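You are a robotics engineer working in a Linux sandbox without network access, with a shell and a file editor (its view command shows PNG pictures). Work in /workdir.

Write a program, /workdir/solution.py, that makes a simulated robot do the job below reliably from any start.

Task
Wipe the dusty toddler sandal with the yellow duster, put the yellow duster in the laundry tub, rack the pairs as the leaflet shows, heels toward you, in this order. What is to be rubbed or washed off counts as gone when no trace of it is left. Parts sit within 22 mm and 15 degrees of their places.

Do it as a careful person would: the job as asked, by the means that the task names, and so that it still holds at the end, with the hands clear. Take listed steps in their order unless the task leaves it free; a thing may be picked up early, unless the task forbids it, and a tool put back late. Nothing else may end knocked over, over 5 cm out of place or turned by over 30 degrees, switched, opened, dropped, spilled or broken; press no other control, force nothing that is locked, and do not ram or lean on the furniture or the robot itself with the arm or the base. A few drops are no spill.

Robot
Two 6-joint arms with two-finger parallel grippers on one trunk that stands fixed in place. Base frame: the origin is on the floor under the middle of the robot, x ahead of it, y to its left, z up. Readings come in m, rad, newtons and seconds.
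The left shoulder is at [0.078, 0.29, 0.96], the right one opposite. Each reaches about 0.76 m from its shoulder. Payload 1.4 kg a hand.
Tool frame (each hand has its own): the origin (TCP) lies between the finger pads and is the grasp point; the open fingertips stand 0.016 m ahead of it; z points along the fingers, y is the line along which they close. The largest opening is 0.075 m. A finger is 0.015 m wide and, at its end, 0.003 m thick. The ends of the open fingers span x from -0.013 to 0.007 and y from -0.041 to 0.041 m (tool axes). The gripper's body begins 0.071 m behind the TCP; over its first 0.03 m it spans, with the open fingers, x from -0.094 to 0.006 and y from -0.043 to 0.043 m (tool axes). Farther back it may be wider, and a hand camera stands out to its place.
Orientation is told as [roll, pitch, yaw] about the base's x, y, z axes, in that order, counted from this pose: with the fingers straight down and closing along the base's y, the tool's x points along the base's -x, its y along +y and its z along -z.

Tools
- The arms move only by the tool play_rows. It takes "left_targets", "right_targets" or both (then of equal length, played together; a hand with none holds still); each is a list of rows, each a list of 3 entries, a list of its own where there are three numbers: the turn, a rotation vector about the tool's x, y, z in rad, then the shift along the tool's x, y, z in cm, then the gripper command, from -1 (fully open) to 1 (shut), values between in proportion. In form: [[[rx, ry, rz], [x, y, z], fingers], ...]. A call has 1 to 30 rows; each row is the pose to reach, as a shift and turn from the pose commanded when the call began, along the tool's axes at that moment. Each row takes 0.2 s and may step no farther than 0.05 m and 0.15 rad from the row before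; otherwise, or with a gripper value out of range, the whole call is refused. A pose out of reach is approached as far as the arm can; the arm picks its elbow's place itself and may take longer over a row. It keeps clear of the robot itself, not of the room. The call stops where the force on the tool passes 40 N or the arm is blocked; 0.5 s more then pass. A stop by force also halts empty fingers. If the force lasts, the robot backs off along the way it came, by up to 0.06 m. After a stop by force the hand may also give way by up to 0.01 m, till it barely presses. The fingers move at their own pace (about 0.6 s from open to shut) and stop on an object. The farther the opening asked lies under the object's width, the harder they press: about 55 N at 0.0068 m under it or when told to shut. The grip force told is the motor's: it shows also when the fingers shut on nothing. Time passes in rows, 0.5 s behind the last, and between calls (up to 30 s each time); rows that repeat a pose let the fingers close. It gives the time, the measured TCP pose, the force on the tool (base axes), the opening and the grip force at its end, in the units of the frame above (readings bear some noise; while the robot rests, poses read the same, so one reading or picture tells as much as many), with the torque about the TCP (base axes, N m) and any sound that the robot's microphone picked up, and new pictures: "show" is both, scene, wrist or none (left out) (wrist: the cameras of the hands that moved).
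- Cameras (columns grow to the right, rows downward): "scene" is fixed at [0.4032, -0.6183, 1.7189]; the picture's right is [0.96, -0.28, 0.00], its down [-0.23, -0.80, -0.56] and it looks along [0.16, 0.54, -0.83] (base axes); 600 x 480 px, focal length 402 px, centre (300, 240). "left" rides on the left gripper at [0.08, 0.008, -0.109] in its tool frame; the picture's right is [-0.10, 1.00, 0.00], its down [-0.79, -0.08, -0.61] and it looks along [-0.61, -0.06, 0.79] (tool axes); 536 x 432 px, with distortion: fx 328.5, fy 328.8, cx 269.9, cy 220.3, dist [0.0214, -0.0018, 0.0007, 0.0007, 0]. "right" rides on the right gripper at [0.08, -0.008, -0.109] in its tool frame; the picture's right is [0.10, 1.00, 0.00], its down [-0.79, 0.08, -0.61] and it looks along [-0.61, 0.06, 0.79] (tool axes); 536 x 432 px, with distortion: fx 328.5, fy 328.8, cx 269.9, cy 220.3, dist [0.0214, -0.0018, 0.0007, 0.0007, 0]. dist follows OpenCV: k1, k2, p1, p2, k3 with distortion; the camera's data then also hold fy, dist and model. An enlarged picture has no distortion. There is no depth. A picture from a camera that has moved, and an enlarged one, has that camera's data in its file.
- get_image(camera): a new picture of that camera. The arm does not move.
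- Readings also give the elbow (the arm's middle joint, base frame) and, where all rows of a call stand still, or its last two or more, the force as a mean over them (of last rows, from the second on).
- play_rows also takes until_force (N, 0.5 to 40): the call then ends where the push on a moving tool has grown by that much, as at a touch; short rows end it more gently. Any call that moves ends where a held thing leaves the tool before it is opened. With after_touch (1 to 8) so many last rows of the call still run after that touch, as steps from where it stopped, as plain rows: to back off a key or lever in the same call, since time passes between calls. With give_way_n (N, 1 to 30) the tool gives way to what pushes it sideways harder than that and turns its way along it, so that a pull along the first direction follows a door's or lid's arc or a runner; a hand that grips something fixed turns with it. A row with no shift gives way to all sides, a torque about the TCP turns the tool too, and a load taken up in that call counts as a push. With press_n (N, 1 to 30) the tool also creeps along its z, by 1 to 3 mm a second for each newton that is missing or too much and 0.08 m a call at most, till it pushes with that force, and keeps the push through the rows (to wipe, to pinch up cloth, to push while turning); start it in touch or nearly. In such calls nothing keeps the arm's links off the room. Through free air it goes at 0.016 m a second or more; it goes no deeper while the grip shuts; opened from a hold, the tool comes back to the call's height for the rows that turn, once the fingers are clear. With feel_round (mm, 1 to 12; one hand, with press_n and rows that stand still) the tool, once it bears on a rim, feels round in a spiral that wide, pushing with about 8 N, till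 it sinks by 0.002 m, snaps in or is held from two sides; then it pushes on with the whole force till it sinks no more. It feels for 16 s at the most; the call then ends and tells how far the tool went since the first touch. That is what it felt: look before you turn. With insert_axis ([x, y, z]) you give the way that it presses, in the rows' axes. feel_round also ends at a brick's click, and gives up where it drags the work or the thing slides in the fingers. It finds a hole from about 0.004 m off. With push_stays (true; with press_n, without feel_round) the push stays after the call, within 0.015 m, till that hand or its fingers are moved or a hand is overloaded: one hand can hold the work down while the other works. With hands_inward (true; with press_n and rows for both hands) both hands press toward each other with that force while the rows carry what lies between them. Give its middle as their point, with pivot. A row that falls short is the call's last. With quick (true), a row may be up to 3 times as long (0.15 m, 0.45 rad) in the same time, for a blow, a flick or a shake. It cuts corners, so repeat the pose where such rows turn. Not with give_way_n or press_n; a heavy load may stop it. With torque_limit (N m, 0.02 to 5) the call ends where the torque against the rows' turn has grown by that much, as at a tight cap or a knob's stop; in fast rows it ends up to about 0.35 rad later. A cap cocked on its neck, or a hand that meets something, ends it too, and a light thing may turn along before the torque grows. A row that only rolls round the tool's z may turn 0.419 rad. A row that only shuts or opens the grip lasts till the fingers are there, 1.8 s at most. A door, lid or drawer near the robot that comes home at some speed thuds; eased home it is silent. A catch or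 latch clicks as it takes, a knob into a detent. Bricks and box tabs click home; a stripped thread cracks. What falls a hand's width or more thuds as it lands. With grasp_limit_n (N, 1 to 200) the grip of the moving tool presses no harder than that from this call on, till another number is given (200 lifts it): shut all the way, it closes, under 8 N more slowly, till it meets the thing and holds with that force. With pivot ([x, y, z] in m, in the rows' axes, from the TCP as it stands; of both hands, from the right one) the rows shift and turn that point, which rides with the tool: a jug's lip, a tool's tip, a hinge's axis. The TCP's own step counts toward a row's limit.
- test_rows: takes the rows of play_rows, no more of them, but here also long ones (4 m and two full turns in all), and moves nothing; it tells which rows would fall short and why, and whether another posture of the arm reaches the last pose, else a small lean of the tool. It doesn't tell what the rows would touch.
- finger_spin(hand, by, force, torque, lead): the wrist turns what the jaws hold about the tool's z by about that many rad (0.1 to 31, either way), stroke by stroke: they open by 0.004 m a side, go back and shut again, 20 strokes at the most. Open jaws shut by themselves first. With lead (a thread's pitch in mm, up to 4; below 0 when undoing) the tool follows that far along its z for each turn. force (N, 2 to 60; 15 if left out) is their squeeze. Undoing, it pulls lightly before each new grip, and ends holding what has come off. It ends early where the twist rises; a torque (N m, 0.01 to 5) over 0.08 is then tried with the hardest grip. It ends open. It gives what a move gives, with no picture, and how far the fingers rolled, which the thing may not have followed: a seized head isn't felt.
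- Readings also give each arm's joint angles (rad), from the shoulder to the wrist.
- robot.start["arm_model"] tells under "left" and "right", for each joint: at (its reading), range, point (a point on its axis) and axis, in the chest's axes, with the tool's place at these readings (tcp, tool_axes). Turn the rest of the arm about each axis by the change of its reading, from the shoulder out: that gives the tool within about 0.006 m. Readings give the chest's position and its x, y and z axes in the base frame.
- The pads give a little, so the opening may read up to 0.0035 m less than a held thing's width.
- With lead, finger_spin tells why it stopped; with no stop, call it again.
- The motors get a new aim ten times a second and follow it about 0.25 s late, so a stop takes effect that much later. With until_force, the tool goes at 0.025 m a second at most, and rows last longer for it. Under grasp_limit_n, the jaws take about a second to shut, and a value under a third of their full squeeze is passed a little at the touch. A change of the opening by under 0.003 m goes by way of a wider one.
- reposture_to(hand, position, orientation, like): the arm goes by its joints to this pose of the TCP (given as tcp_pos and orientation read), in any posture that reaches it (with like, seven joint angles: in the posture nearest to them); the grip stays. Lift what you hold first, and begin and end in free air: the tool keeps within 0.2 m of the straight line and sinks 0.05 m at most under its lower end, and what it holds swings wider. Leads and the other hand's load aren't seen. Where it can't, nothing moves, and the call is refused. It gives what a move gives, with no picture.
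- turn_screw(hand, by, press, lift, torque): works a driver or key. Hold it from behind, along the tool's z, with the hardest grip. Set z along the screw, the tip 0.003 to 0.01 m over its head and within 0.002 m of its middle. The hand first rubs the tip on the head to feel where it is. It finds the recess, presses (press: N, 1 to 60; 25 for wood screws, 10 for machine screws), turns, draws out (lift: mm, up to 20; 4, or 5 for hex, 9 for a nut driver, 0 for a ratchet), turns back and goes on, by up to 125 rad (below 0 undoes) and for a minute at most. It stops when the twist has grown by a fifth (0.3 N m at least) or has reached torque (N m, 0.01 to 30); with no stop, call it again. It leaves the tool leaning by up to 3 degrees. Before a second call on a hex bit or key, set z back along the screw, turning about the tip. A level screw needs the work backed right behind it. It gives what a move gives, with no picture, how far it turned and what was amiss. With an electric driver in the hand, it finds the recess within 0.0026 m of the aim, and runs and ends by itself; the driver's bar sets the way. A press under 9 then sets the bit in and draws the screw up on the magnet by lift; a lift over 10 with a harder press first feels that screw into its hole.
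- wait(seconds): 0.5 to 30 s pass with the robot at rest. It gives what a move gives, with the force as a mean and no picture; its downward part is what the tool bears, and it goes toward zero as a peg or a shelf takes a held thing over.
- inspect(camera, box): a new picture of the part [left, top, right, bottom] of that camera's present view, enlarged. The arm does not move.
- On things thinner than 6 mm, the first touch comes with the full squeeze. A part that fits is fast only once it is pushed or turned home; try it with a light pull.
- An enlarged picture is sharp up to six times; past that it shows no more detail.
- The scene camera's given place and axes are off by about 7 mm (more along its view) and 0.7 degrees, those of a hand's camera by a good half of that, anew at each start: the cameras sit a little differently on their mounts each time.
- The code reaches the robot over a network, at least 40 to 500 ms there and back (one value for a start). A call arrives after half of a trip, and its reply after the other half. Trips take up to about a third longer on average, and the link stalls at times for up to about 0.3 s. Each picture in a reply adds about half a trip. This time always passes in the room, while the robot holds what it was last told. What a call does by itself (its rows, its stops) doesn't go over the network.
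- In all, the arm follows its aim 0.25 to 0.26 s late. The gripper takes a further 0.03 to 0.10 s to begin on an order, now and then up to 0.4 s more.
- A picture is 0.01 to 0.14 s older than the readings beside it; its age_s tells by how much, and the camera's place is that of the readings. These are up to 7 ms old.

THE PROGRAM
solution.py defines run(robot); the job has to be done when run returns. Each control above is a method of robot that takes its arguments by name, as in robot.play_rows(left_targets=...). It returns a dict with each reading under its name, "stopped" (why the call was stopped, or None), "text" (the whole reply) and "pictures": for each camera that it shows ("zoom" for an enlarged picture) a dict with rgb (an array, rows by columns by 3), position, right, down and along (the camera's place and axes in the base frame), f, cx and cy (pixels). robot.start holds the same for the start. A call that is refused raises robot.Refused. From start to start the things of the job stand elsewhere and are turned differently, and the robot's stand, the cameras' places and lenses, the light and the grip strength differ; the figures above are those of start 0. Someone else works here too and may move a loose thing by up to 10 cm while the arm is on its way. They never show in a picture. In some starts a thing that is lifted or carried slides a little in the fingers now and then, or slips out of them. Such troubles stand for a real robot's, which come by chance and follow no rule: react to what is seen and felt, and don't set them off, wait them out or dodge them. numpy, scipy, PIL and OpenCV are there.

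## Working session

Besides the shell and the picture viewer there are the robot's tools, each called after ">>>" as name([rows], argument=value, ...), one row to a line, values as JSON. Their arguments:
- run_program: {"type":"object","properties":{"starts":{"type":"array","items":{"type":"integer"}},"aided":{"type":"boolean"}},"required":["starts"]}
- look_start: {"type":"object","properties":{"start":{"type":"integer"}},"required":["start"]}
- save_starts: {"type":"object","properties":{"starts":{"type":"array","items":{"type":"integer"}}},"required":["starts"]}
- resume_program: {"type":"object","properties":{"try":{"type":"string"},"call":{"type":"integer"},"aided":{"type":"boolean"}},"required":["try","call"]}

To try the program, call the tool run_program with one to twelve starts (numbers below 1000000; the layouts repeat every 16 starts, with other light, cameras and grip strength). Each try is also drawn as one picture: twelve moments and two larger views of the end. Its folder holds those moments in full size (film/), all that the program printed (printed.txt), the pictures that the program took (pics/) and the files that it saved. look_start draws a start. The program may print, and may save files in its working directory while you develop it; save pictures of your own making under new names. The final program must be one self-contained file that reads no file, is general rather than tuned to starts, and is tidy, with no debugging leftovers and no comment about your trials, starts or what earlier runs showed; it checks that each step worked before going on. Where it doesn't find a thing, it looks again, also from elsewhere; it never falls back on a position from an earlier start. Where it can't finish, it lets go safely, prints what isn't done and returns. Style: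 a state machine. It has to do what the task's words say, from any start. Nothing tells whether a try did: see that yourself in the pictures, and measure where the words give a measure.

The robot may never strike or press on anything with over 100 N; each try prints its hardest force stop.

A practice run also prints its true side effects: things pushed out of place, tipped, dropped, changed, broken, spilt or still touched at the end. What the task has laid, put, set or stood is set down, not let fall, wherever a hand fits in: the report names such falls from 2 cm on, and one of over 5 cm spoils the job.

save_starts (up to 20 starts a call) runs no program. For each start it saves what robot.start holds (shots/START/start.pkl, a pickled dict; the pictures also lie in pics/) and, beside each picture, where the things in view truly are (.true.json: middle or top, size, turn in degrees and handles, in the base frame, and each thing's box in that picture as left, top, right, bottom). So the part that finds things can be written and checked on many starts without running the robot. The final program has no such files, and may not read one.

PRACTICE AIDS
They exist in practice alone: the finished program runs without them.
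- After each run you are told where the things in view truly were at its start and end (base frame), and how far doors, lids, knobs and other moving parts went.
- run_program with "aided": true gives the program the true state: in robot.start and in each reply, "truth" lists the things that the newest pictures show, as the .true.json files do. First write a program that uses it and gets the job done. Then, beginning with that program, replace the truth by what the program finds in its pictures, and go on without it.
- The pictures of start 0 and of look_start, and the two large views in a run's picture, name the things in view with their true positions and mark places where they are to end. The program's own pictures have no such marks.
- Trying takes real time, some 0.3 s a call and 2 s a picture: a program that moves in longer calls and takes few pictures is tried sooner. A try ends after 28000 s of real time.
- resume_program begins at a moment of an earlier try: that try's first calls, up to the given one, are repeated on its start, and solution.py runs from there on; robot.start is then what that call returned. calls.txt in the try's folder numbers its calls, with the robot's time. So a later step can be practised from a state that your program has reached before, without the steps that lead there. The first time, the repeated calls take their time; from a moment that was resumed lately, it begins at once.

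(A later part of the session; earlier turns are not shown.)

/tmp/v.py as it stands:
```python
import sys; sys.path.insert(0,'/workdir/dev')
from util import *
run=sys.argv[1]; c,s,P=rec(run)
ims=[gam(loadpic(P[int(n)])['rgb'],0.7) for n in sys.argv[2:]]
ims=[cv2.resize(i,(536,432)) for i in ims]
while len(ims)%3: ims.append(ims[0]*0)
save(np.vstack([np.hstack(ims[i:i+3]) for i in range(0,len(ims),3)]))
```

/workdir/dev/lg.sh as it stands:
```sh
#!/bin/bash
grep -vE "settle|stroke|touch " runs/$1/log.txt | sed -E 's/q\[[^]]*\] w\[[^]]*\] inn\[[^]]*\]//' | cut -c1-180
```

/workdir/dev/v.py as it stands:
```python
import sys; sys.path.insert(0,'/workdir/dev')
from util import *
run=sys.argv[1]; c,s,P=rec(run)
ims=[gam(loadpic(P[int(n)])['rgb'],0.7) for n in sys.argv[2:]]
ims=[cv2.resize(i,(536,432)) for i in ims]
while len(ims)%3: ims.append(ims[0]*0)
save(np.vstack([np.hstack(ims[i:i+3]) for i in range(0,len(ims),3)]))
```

>>> run_program(starts=[80,81,82,83,84,85,86,87,88,89,90,91], aided=true)

```text
start 80: the program ran to its end; ended at 873 s after 514 calls; force stops 0; side effects: none; picture: runs/039_start80/film.png
truly, at the start (base frame, m): yellow duster middle [0.732, 0.449, 0.751]; dusty toddler sandal middle [0.521, 0.126, 0.763], turned -97.0 degrees; tub top [0.771, -0.413, 0.744], turned -70.0 degrees; toddler clog middle [0.52, 0.223, 0.765], turned -83.0 degrees; toddler clog middle [0.504, 0.455, 0.765], turned -33.0 degrees; toddler sandal middle [0.528, -0.106, 0.763], turned 67.0 degrees; toddler trainer middle [0.533, -0.252, 0.775], turned -93.0 degrees; toddler trainer middle [0.537, 0.326, 0.775], turned -94.0 degrees; toddler slip-on middle [0.544, -0.433, 0.767], turned 56.0 degrees; toddler slip-on middle [0.539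, 0.028, 0.767], turned -101.0 degrees
truly, at the end (base frame, m): yellow duster middle [0.75, -0.407, 0.765]; dusty toddler sandal middle [0.716, 0.155, 0.803], turned -89.0 degrees; tub top [0.771, -0.413, 0.744], turned -70.0 degrees; toddler clog middle [0.712, 0.304, 0.805], turned -89.0 degrees; toddler clog middle [0.713, 0.237, 0.805], turned -89.0 degrees; toddler sandal middle [0.722, 0.085, 0.803], turned -92.0 degrees; toddler trainer middle [0.717, 0.011, 0.815], turned -90.0 degrees; toddler trainer middle [0.719, -0.056, 0.815], turned -91.0 degrees; toddler slip-on middle [0.72, -0.137, 0.807], turned -92.0 degrees; toddler slip-on middle [0.713, -0.203, 0.807], turned -89.0 degrees
PLACE: the left hand was stopped: stopped in row 7 (left hand): the held thing left the tool; the commanded pose is now the measured one
PLACE: the right hand was stopped: stopped in row 3 (right hand): the held thing left the tool; the commanded pose is now the measured one
PLACE: the right hand was stopped: stopped in row 8 (right hand): the held thing left the tool; the commanded pose is now the measured one
Done.

start 81: the program ran to its end; ended at 702 s after 448 calls; force stops 0; side effects: none; picture: runs/039_start81/film.png
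truly, at the start (base frame, m): yellow duster middle [0.732, 0.449, 0.751]; dusty toddler sandal middle [0.529, 0.118, 0.763], turned -88.0 degrees; tub top [0.75, -0.403, 0.744], turned -61.0 degrees; toddler clog middle [0.549, 0.209, 0.765], turned -90.0 degrees; toddler clog middle [0.545, 0.459, 0.765], turned 58.0 degrees; toddler sandal middle [0.531, -0.112, 0.763], turned -94.0 degrees; toddler trainer middle [0.527, -0.207, 0.775], turned -99.0 degrees; toddler trainer middle [0.542, 0.339, 0.775], turned -99.0 degrees; toddler slip-on middle [0.467, -0.333, 0.767], turned 44.0 degrees; toddler slip-on middle [0.515, -0.019, 0.767], turned -92.0 degrees
truly, at the end (base frame, m): yellow duster middle [0.742, -0.417, 0.769]; dusty toddler sandal middle [0.715, 0.154, 0.803], turned -90.0 degrees; tub top [0.75, -0.403, 0.744], turned -61.0 degrees; toddler clog middle [0.711, 0.305, 0.805], turned -88.0 degrees; toddler clog middle [0.715, 0.234, 0.805], turned -89.0 degrees; toddler sandal middle [0.715, 0.085, 0.803], turned -91.0 degrees; toddler trainer middle [0.711, 0.01, 0.815], turned -89.0 degrees; toddler trainer middle [0.719, -0.053, 0.815], turned -88.0 degrees; toddler slip-on middle [0.72, -0.13, 0.807], turned -89.0 degrees; toddler slip-on middle [0.72, -0.2, 0.807], turned -91.0 degrees
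Done.

start 82: the program ran to its end; ended at 120 s after 64 calls; force stops 0; side effects: none; picture: runs/039_start82/film.png
truly, at the start (base frame, m): yellow duster middle [0.732, 0.449, 0.751]; dusty toddler sandal middle [0.525, 0.122, 0.763], turned -79.0 degrees; tub top [0.784, -0.41, 0.744], turned -99.0 degrees; toddler clog middle [0.524, 0.219, 0.765], turned -89.0 degrees; toddler clog middle [0.528, 0.456, 0.765], turned 26.0 degrees; toddler sandal middle [0.543, -0.097, 0.763], turned -86.0 degrees; toddler trainer middle [0.533, -0.205, 0.775], turned -77.0 degrees; toddler trainer middle [0.534, 0.301, 0.775], turned -100.0 degrees; toddler slip-on middle [0.511, -0.378, 0.767], turned -68.0 degrees; toddler slip-on middle [0.522, -0.001, 0.767], turned 78.0 degrees
truly, at the end (base frame, m): yellow duster middle [0.732, 0.449, 0.751]; dusty toddler sandal middle [0.525, 0.122, 0.763], turned -79.0 degrees; tub top [0.784, -0.41, 0.744], turned -99.0 degrees; toddler clog middle [0.524, 0.219, 0.765], turned -89.0 degrees; toddler clog middle [0.559, 0.534, 0.765], turned 26.0 degrees; toddler sandal middle [0.543, -0.097, 0.763], turned -86.0 degrees; toddler trainer middle [0.533, -0.205, 0.775], turned -77.0 degrees; toddler trainer middle [0.534, 0.301, 0.775], turned -100.0 degrees; toddler slip-on middle [0.511, -0.378, 0.767], turned -68.0 degrees; toddler slip-on middle [0.522, -0.001, 0.767], turned 78.0 degrees
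CHOOSE: there is no way to get at the right clog
CHOOSE: there is no way to get at the right clog
CHOOSE: there is no way to get at the right clog
CHOOSE: there is no way to get at the right clog
CHOOSE: there is no way to get at the right clog
CHOOSE: there is no way to get at the right clog
CHOOSE: there is no way to get at the right clog
CHOOSE: there is no way to get at the right clog
Not done: the sandal is not wiped clean; the duster is not in the tub; the left clog is not racked; the right clog is not racked; the left sandal is not racked; the right sandal is not racked; the left trainer is not racked; the right trainer is not racked; the left slip-on is not racked; the right slip-on is not racked

start 83: the program ran to its end; ended at 770 s after 477 calls; force stops 0; side effects: none; picture: runs/039_start83/film.png
truly, at the start (base frame, m): yellow duster middle [0.732, 0.449, 0.751]; dusty toddler sandal middle [0.522, 0.124, 0.763], turned -88.0 degrees; tub top [0.761, -0.412, 0.744], turned -91.0 degrees; toddler clog middle [0.518, 0.228, 0.765], turned -92.0 degrees; toddler clog middle [0.5, 0.522, 0.765], turned -100.0 degrees; toddler sandal middle [0.497, -0.127, 0.763], turned -87.0 degrees; toddler trainer middle [0.529, -0.225, 0.775], turned -88.0 degrees; toddler trainer middle [0.522, 0.332, 0.775], turned -118.0 degrees; toddler slip-on middle [0.584, -0.383, 0.767], turned 151.0 degrees; toddler slip-on middle [0.517, 0.028, 0.767], turned -100.0 degrees
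truly, at the end (base frame, m): yellow duster middle [0.742, -0.409, 0.766]; dusty toddler sandal middle [0.717, 0.156, 0.803], turned -88.0 degrees; toddler clog middle [0.715, 0.302, 0.805], turned -89.0 degrees; toddler clog middle [0.716, 0.235, 0.805], turned -90.0 degrees; toddler sandal middle [0.715, 0.088, 0.803], turned -90.0 degrees; toddler trainer middle [0.715, 0.008, 0.815], turned -93.0 degrees; toddler trainer middle [0.712, -0.058, 0.815], turned -91.0 degrees; toddler slip-on middle [0.715, -0.136, 0.807], turned -91.0 degrees; toddler slip-on middle [0.714, -0.203, 0.807], turned -91.0 degrees
PLACE: the left hand was stopped: stopped in row 5 (left hand): the held thing left the tool; the commanded pose is now the measured one
Done.

start 84: the program ran to its end; ended at 627 s after 403 calls; force stops 0; side effects: none; picture: runs/039_start84/film.png
truly, at the start (base frame, m): yellow duster middle [0.732, 0.449, 0.751]; dusty toddler sandal middle [0.521, 0.136, 0.763], turned -90.0 degrees; tub top [0.776, -0.411, 0.744], turned -93.0 degrees; toddler clog middle [0.538, 0.223, 0.765], turned -83.0 degrees; toddler clog middle [0.473, 0.469, 0.765], turned 18.0 degrees; toddler sandal middle [0.542, -0.143, 0.763], turned -85.0 degrees; toddler trainer middle [0.559, -0.306, 0.775], turned -89.0 degrees; toddler trainer middle [0.522, 0.322, 0.775], turned -74.0 degrees; toddler slip-on middle [0.569, -0.457, 0.767], turned -117.0 degrees; toddler slip-on middle [0.533, 0.006, 0.767], turned -63.0 degrees
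truly, at the end (base frame, m): yellow duster middle [0.698, -0.397, 0.772]; dusty toddler sandal middle [0.715, 0.156, 0.803], turned -89.0 degrees; tub top [0.776, -0.411, 0.744], turned -93.0 degrees; toddler clog middle [0.714, 0.303, 0.805], turned -91.0 degrees; toddler clog middle [0.713, 0.235, 0.805], turned -90.0 degrees; toddler sandal middle [0.713, 0.087, 0.803], turned -90.0 degrees; toddler trainer middle [0.716, 0.01, 0.815], turned -88.0 degrees; toddler trainer middle [0.711, -0.059, 0.815], turned -91.0 degrees; toddler slip-on middle [0.709, -0.136, 0.807], turned -90.0 degrees; toddler slip-on middle [0.715, -0.201, 0.807], turned -92.0 degrees
Done.

start 85: the program ran to its end; ended at 668 s after 416 calls; force stops 0; side effects: none; picture: runs/039_start85/film.png
truly, at the start (base frame, m): yellow duster middle [0.732, 0.449, 0.751]; dusty toddler sandal middle [0.515, 0.106, 0.763], turned -81.0 degrees; tub top [0.677, -0.401, 0.744], turned -83.0 degrees; toddler clog middle [0.522, 0.211, 0.765], turned -84.0 degrees; toddler clog middle [0.519, 0.477, 0.765], turned -112.0 degrees; toddler sandal middle [0.501, -0.087, 0.763], turned 74.0 degrees; toddler trainer middle [0.532, -0.221, 0.775], turned -88.0 degrees; toddler trainer middle [0.529, 0.35, 0.775], turned -76.0 degrees; toddler slip-on middle [0.501, -0.393, 0.767], turned -7.0 degrees; toddler slip-on middle [0.546, 0.007, 0.767], turned -86.0 degrees
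truly, at the end (base frame, m): yellow duster middle [0.665, -0.426, 0.759]; dusty toddler sandal middle [0.715, 0.155, 0.803], turned -89.0 degrees; tub top [0.677, -0.401, 0.744], turned -83.0 degrees; toddler clog middle [0.708, 0.301, 0.805], turned -91.0 degrees; toddler clog middle [0.713, 0.236, 0.805], turned -89.0 degrees; toddler sandal middle [0.716, 0.086, 0.803], turned -90.0 degrees; toddler trainer middle [0.715, 0.012, 0.815], turned -89.0 degrees; toddler trainer middle [0.715, -0.055, 0.815], turned -90.0 degrees; toddler slip-on middle [0.715, -0.133, 0.807], turned -89.0 degrees; toddler slip-on middle [0.716, -0.202, 0.807], turned -89.0 degrees
Done.

start 86: the program ran to its end; ended at 694 s after 391 calls; force stops 0; side effects: none; picture: runs/039_start86/film.png
truly, at the start (base frame, m): yellow duster middle [0.732, 0.449, 0.751]; dusty toddler sandal middle [0.52, 0.111, 0.763], turned -97.0 degrees; tub top [0.786, -0.39, 0.744], turned -98.0 degrees; toddler clog middle [0.543, 0.21, 0.765], turned -78.0 degrees; toddler clog middle [0.522, 0.486, 0.765], turned -3.0 degrees; toddler sandal middle [0.538, -0.096, 0.763], turned -94.0 degrees; toddler trainer middle [0.531, -0.213, 0.775], turned -106.0 degrees; toddler trainer middle [0.536, 0.307, 0.775], turned -99.0 degrees; toddler slip-on middle [0.551, -0.392, 0.767], turned -58.0 degrees; toddler slip-on middle [0.533, -0.01, 0.767], turned -85.0 degrees
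truly, at the end (base frame, m): yellow duster middle [0.789, -0.363, 0.754]; dusty toddler sandal middle [0.713, 0.153, 0.803], turned -89.0 degrees; tub top [0.786, -0.39, 0.744], turned -98.0 degrees; toddler clog middle [0.712, 0.302, 0.805], turned -90.0 degrees; toddler clog middle [0.716, 0.236, 0.805], turned -89.0 degrees; toddler sandal middle [0.719, 0.084, 0.803], turned -90.0 degrees; toddler trainer middle [0.713, 0.009, 0.815], turned -92.0 degrees; toddler trainer middle [0.716, -0.058, 0.815], turned -90.0 degrees; toddler slip-on middle [0.72, -0.134, 0.807], turned -91.0 degrees; toddler slip-on middle [0.717, -0.202, 0.807], turned -91.0 degrees
Done.

start 87: the program ran to its end; ended at 790 s after 420 calls; force stops 0; side effects: none; picture: runs/039_start87/film.png
truly, at the start (base frame, m): yellow duster middle [0.732, 0.449, 0.751]; dusty toddler sandal middle [0.52, 0.118, 0.763], turned -101.0 degrees; tub top [0.743, -0.406, 0.744], turned -84.0 degrees; toddler clog middle [0.534, 0.208, 0.765], turned -89.0 degrees; toddler clog middle [0.55, 0.503, 0.765], turned 162.0 degrees; toddler sandal middle [0.54, -0.109, 0.763], turned -84.0 degrees; toddler trainer middle [0.534, -0.201, 0.775], turned -84.0 degrees; toddler trainer middle [0.517, 0.302, 0.775], turned -101.0 degrees; toddler slip-on middle [0.495, -0.361, 0.767], turned -7.0 degrees; toddler slip-on middle [0.517, 0.004, 0.767], turned -101.0 degrees
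truly, at the end (base frame, m): yellow duster middle [0.745, -0.398, 0.761]; dusty toddler sandal middle [0.715, 0.154, 0.803], turned -90.0 degrees; tub top [0.743, -0.406, 0.744], turned -84.0 degrees; toddler clog middle [0.714, 0.304, 0.805], turned -89.0 degrees; toddler clog middle [0.711, 0.236, 0.805], turned -90.0 degrees; toddler sandal middle [0.709, 0.087, 0.803], turned -90.0 degrees; toddler trainer middle [0.715, 0.014, 0.815], turned -90.0 degrees; toddler trainer middle [0.714, -0.057, 0.815], turned -90.0 degrees; toddler slip-on middle [0.712, -0.135, 0.807], turned -91.0 degrees; toddler slip-on middle [0.713, -0.2, 0.807], turned -90.0 degrees
Done.

start 88: the program ran to its end; ended at 694 s after 441 calls; force stops 0; side effects: none; picture: runs/039_start88/film.png
truly, at the start (base frame, m): yellow duster middle [0.732, 0.449, 0.751]; dusty toddler sandal middle [0.535, 0.102, 0.763], turned -82.0 degrees; tub top [0.76, -0.406, 0.744], turned -79.0 degrees; toddler clog middle [0.512, 0.219, 0.765], turned -70.0 degrees; toddler clog middle [0.519, 0.503, 0.765], turned 40.0 degrees; toddler sandal middle [0.517, -0.116, 0.763], turned -88.0 degrees; toddler trainer middle [0.53, -0.243, 0.775], turned -108.0 degrees; toddler trainer middle [0.524, 0.337, 0.775], turned -106.0 degrees; toddler slip-on middle [0.541, -0.403, 0.767], turned -90.0 degrees; toddler slip-on middle [0.545, 0.019, 0.767], turned -90.0 degrees
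truly, at the end (base frame, m): yellow duster middle [0.754, -0.397, 0.762]; dusty toddler sandal middle [0.717, 0.154, 0.803], turned -90.0 degrees; tub top [0.76, -0.406, 0.744], turned -79.0 degrees; toddler clog middle [0.714, 0.305, 0.805], turned -89.0 degrees; toddler clog middle [0.714, 0.237, 0.805], turned -89.0 degrees; toddler sandal middle [0.715, 0.087, 0.803], turned -91.0 degrees; toddler trainer middle [0.716, 0.008, 0.815], turned -91.0 degrees; toddler trainer middle [0.717, -0.055, 0.815], turned -90.0 degrees; toddler slip-on middle [0.716, -0.135, 0.807], turned -90.0 degrees; toddler slip-on middle [0.718, -0.2, 0.807], turned -91.0 degrees
Done.

start 89: the program ran to its end; ended at 721 s after 422 calls; force stops 0; side effects: none; picture: runs/039_start89/film.png
truly, at the start (base frame, m): yellow duster middle [0.732, 0.449, 0.751]; dusty toddler sandal middle [0.516, 0.097, 0.763], turned -100.0 degrees; tub top [0.752, -0.388, 0.744], turned -92.0 degrees; toddler clog middle [0.514, 0.243, 0.765], turned -91.0 degrees; toddler clog middle [0.517, 0.484, 0.765], turned 1.0 degrees; toddler sandal middle [0.537, -0.136, 0.763], turned -90.0 degrees; toddler trainer middle [0.533, -0.23, 0.775], turned -105.0 degrees; toddler trainer middle [0.53, 0.325, 0.775], turned -97.0 degrees; toddler slip-on middle [0.532, -0.393, 0.767], turned 72.0 degrees; toddler slip-on middle [0.535, -0.021, 0.767], turned -83.0 degrees
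truly, at the end (base frame, m): yellow duster middle [0.737, -0.369, 0.758]; dusty toddler sandal middle [0.713, 0.155, 0.803], turned -90.0 degrees; tub top [0.752, -0.388, 0.744], turned -92.0 degrees; toddler clog middle [0.718, 0.301, 0.805], turned -89.0 degrees; toddler clog middle [0.716, 0.235, 0.805], turned -90.0 degrees; toddler sandal middle [0.716, 0.085, 0.803], turned -90.0 degrees; toddler trainer middle [0.706, 0.006, 0.815], turned -92.0 degrees; toddler trainer middle [0.714, -0.055, 0.815], turned -87.0 degrees; toddler slip-on middle [0.714, -0.136, 0.807], turned -90.0 degrees; toddler slip-on middle [0.715, -0.205, 0.807], turned -90.0 degrees
Done.

start 90: the program ran to its end; ended at 750 s after 437 calls; force stops 0; side effects: none; picture: runs/039_start90/film.png
truly, at the start (base frame, m): yellow duster middle [0.682, 0.399, 0.751]; dusty toddler sandal middle [0.469, 0.052, 0.763], turned -85.0 degrees; tub top [0.744, -0.46, 0.744], turned -96.0 degrees; toddler clog middle [0.499, 0.168, 0.765], turned -93.0 degrees; toddler clog middle [0.497, 0.475, 0.765], turned 69.0 degrees; toddler sandal middle [0.469, -0.173, 0.763], turned -90.0 degrees; toddler trainer middle [0.465, -0.274, 0.775], turned -94.0 degrees; toddler trainer middle [0.472, 0.266, 0.775], turned -89.0 degrees; toddler slip-on middle [0.535, -0.433, 0.767], turned 91.0 degrees; toddler slip-on middle [0.492, -0.041, 0.767], turned 81.0 degrees; toddler shoe rack middle [0.671, 0.0, 0.771], turned -90.0 degrees
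truly, at the end (base frame, m): yellow duster middle [0.747, -0.455, 0.761]; dusty toddler sandal middle [0.665, 0.107, 0.803], turned -90.0 degrees; tub top [0.744, -0.46, 0.744], turned -96.0 degrees; toddler clog middle [0.665, 0.254, 0.805], turned -90.0 degrees; toddler clog middle [0.664, 0.186, 0.805], turned -91.0 degrees; toddler sandal middle [0.663, 0.037, 0.803], turned -91.0 degrees; toddler trainer middle [0.664, -0.039, 0.815], turned -87.0 degrees; toddler trainer middle [0.661, -0.105, 0.815], turned -89.0 degrees; toddler slip-on middle [0.665, -0.186, 0.807], turned -90.0 degrees; toddler slip-on middle [0.664, -0.255, 0.807], turned -89.0 degrees
Done.

start 91: the program ran to its end; ended at 724 s after 414 calls; force stops 0; side effects: none; picture: runs/039_start91/film.png
truly, at the start (base frame, m): yellow duster middle [0.632, 0.349, 0.751]; dusty toddler sandal middle [0.441, -0.016, 0.763], turned -94.0 degrees; tub top [0.756, -0.49, 0.744], turned -59.0 degrees; toddler clog middle [0.432, 0.125, 0.765], turned -71.0 degrees; toddler clog middle [0.447, 0.363, 0.765], turned -86.0 degrees; toddler sandal middle [0.394, -0.229, 0.763], turned 21.0 degrees; toddler trainer middle [0.483, -0.528, 0.775], turned -121.0 degrees; toddler trainer middle [0.421, 0.227, 0.775], turned 89.0 degrees; toddler slip-on middle [0.464, -0.416, 0.767], turned -92.0 degrees; toddler slip-on middle [0.423, -0.103, 0.767], turned 88.0 degrees; toddler shoe rack middle [0.621, -0.05, 0.771], turned -90.0 degrees
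truly, at the end (base frame, m): yellow duster middle [0.753, -0.504, 0.76]; dusty toddler sandal middle [0.613, 0.054, 0.803], turned -88.0 degrees; tub top [0.756, -0.49, 0.744], turned -59.0 degrees; toddler clog middle [0.613, 0.201, 0.805], turned -90.0 degrees; toddler clog middle [0.616, 0.134, 0.805], turned -89.0 degrees; toddler sandal middle [0.615, -0.017, 0.803], turned -92.0 degrees; toddler trainer middle [0.615, -0.094, 0.815], turned -89.0 degrees; toddler trainer middle [0.613, -0.157, 0.815], turned -89.0 degrees; toddler slip-on middle [0.617, -0.239, 0.807], turned -89.0 degrees; toddler slip-on middle [0.613, -0.304, 0.807], turned -90.0 degrees
Done.
```

```bash
cd /workdir; dev/lg.sh 039_start82 | sed -n 20,44p; dev/lg.sh 039_start84 | grep -A14 -m1 STOW_DUSTER;  python3 dev/final.py 'runs/039_*' 2>&1 | tail -3
```

```text
   found right slip-on true[522, -1, 740] 168 tilt0 d[1, 20] 1
14 t5 CHOOSE 
14 t5 ALIGN 
   sight#16 right  rra:2.6/0.5 rsa:2.3/0.9 ltr:2.4/0.8 rsl:2.2/0.9
   sight#18 right  rra:2.4/0.7 ttu:2.2/0.5 rsa:2.2/0.2 ltr:0.0/0.0
18 t32 CHOOSE 
18 t32 ALIGN 
   sight#21 left  rra:2.6/0.3 lcl:2.3/0.2 rcl:2.4/0.9 lsa:2.1/0.8 rtr:2.1/0.8
   sight#23 left  rra:2.5/0.7 rcl:1.9/0.2 rtr:2.5/0.1
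23 t44 CHOOSE 
23 t44 TELL_FEET 
   sight#25 left  rtr:2.4/0.5 lcl:2.3/1.0
     left clog moved[-1, 1] 0  true[528, 456, 740] 116 tilt0 d[-6, 20] 3
     leftness left clog y0.48 -9.3 side1 el98
25 t48 TELL_FEET 
   sight#28 left  lcl:-0.9/0.6 rcl:2.3/0.5 rtr:2.3/0.9
     right trainer moved[-3, -2] 1  true[534, 301, 740] -10 tilt0 d[-6, 17] 1
     leftness right trainer y0.32 -8.6 side5 el100
28 t56 TELL_FEET 
   sight#31 left  lsa:2.1/0.6 rtr:2.2/0.7 rcl:2.3/1.0
     right clog moved[-2, 0] -1  true[524, 219, 740] 1 tilt0 d[-3, 18] -2
     leftness right clog y0.24 7.0 side-3 el99
31 t68 TELL_FEET 
   sight#33 left  lcl:2.2/0.6 rsl:2.5/0.4 lsa:2.4/1.0
     left sandal moved[-1, -2] -1  true[525, 122, 740] 11 tilt0 d[-2, 18] 1
109 t175 STOW_DUSTER 
109 t175 HAND_OVER 
   grip#113 right duster w0.0313 at[586, 4, 950]
   release#114 left w0.0023 at[574, 9, 1012] moved[2, 1, 2]
116 t193 SURVEY 
118 t193 CHOOSE 
118 t193 STOW_DUSTER 
   release#124 right w0.0251 at[743, -431, 779] moved[1, 0, -2]
126 t211 SURVEY 
128 t211 CHOOSE 
128 t211 APPROACH left clog left tilt39 st-0.04 roll0 f0 -> [715, 286, 780] -0 cost1.14
   sight#130 left  rra:2.6/0.4 lsa:2.2/0.9 rtr:2.2/0.9 rsl:2.5/0.2 lcl:2.4/1.0
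     left clog moved[1, -1] -1  true[538, 223, 740] 7 tilt0 d[3, -18] -1
130 t216 PICK 
   sight#132 left  rra:2.4/0.6 lsa:2.2/0.8 rtr:2.0/0.7 lcl:2.5/1.0
```

View /workdir/dev/a.png

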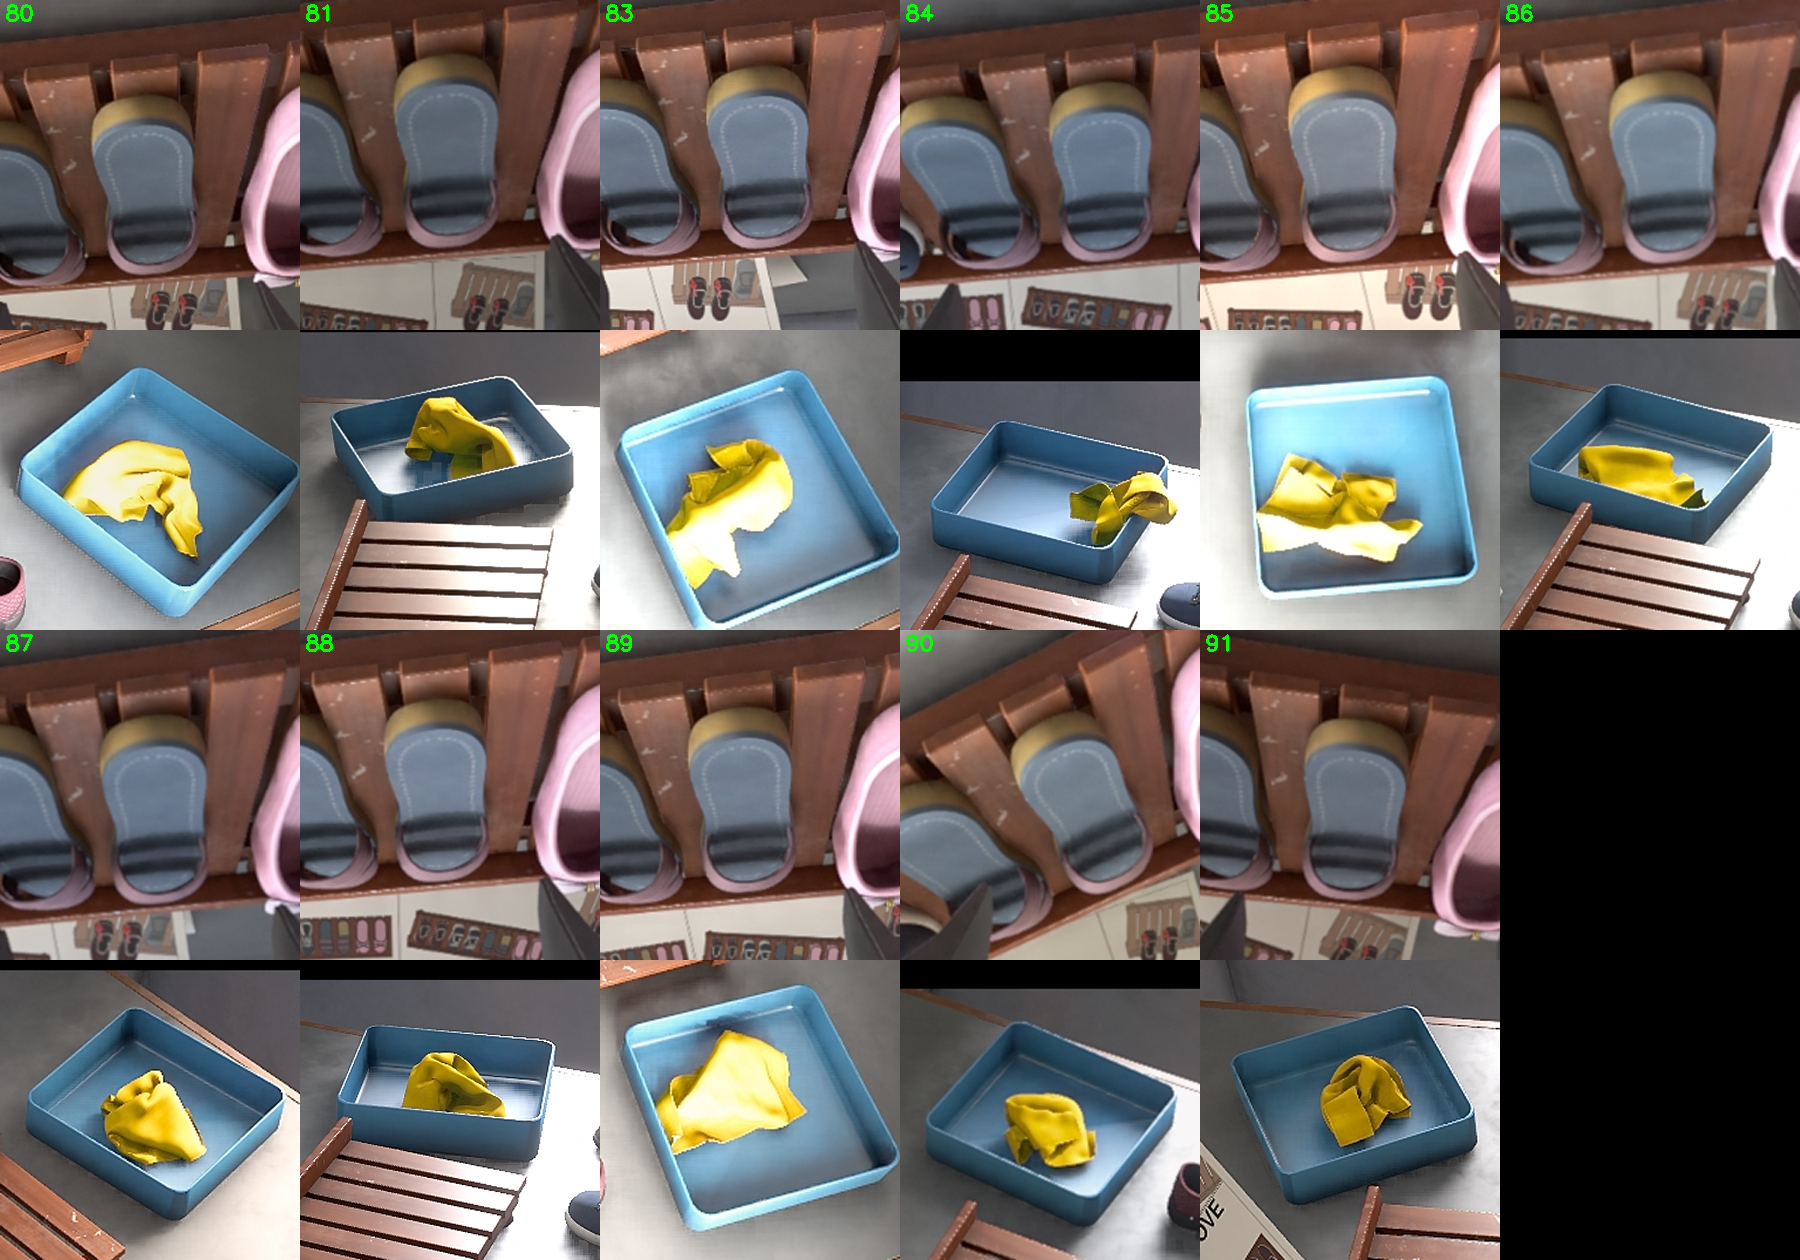

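```bash
cd /workdir; ls runs/039_start84/film; python3 dev/v.py runs/039_start84 109 118 120 126 127 128; grep -h "grip#.*duster" runs/03[349]_*/log.txt | awk '{print $2,$4}' | sort | tr '\n' ' '; echo; grep -A8 "^118 t193 STOW" runs/039_start84/log.txt; dev/lg.sh 039_start82 | sed -n 45,90p | grep -E "clog|!!" | head
```

```text
00_0s.png
01_33s.png
02_59s.png
03_101s.png
04_126s.png
05_157s.png
06_199s.png
07_247s.png
08_311s.png
09_429s.png
10_532s.png
11_627s.png
left w0.0016 left w0.0017 left w0.0018 left w0.0019 left w0.0020 left w0.0020 left w0.0021 left w0.0021 left w0.0021 left w0.0021 left w0.0022 left w0.0023 left w0.0023 left w0.0023 left w0.0023 left w0.0023 left w0.0023 left w0.0023 left w0.0024 left w0.0024 left w0.0025 left w0.0025 left w0.0025 left w0.0025 left w0.0026 left w0.0026 left w0.0027 left w0.0027 left w0.0028 left w0.0028 left w0.0029 left w0.0030 left w0.0031 right w0.0015 right w0.0016 right w0.0016 right w0.0016 right w0.0017 right w0.0018 right w0.0018 right w0.0018 right w0.0019 right w0.0019 right w0.0020 right w0.0020 right w0.0020 right w0.0020 right w0.0021 right w0.0021 right w0.0021 right w0.0022 right w0.0022 right w0.0023 right w0.0023 right w0.0024 right w0.0025 right w0.0026 right w0.0028 right w0.0037 right w0.0040 right w0.0045 right w0.0054 right w0.0054 right w0.0055 right w0.0198 right w0.0313 
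118 t193 STOW_DUSTER 
   settle right [-1, -3, 0]->[-1, -3, 0] calls..122
   release#124 right w0.0251 at[743, -431, 779] moved[1, 0, -2]
126 t211 SURVEY 
128 t211 CHOOSE 
128 t211 APPROACH left clog left tilt39 st-0.04 roll0 f0 -> [715, 286, 780] -0 cost1.14
   sight#130 left q[-9, -16, 7, -24] w[-1, -17, 0] inn[-1, 0, 0, 0, -2, -2] rra:2.6/0.4 lsa:2.2/0.9 rtr:2.2/0.9 rsl:2.5/0.2 lcl:2.4/1.0
     left clog moved[1, -1] -1  true[538, 223, 740] 7 tilt0 d[3, -18] -1
130 t216 PICK 
     right clog moved[14, 59] 1 [ 7. 93.] true[559, 534, 740] 116 tilt0 d[-23, 2] 5
!! CHOOSE: there is no way to get at the right clog
!! CHOOSE: there is no way to get at the right clog
!! CHOOSE: there is no way to get at the right clog
!! CHOOSE: there is no way to get at the right clog
!! CHOOSE: there is no way to get at the right clogTraceback (most recent call last):
  File "/workdir/dev/v.py", line 4, in <module>
    ims=[gam(loadpic(P[int(n)])['rgb'],0.7) for n in sys.argv[2:]]
                     ~^^^^^^^^
KeyError: 120
```

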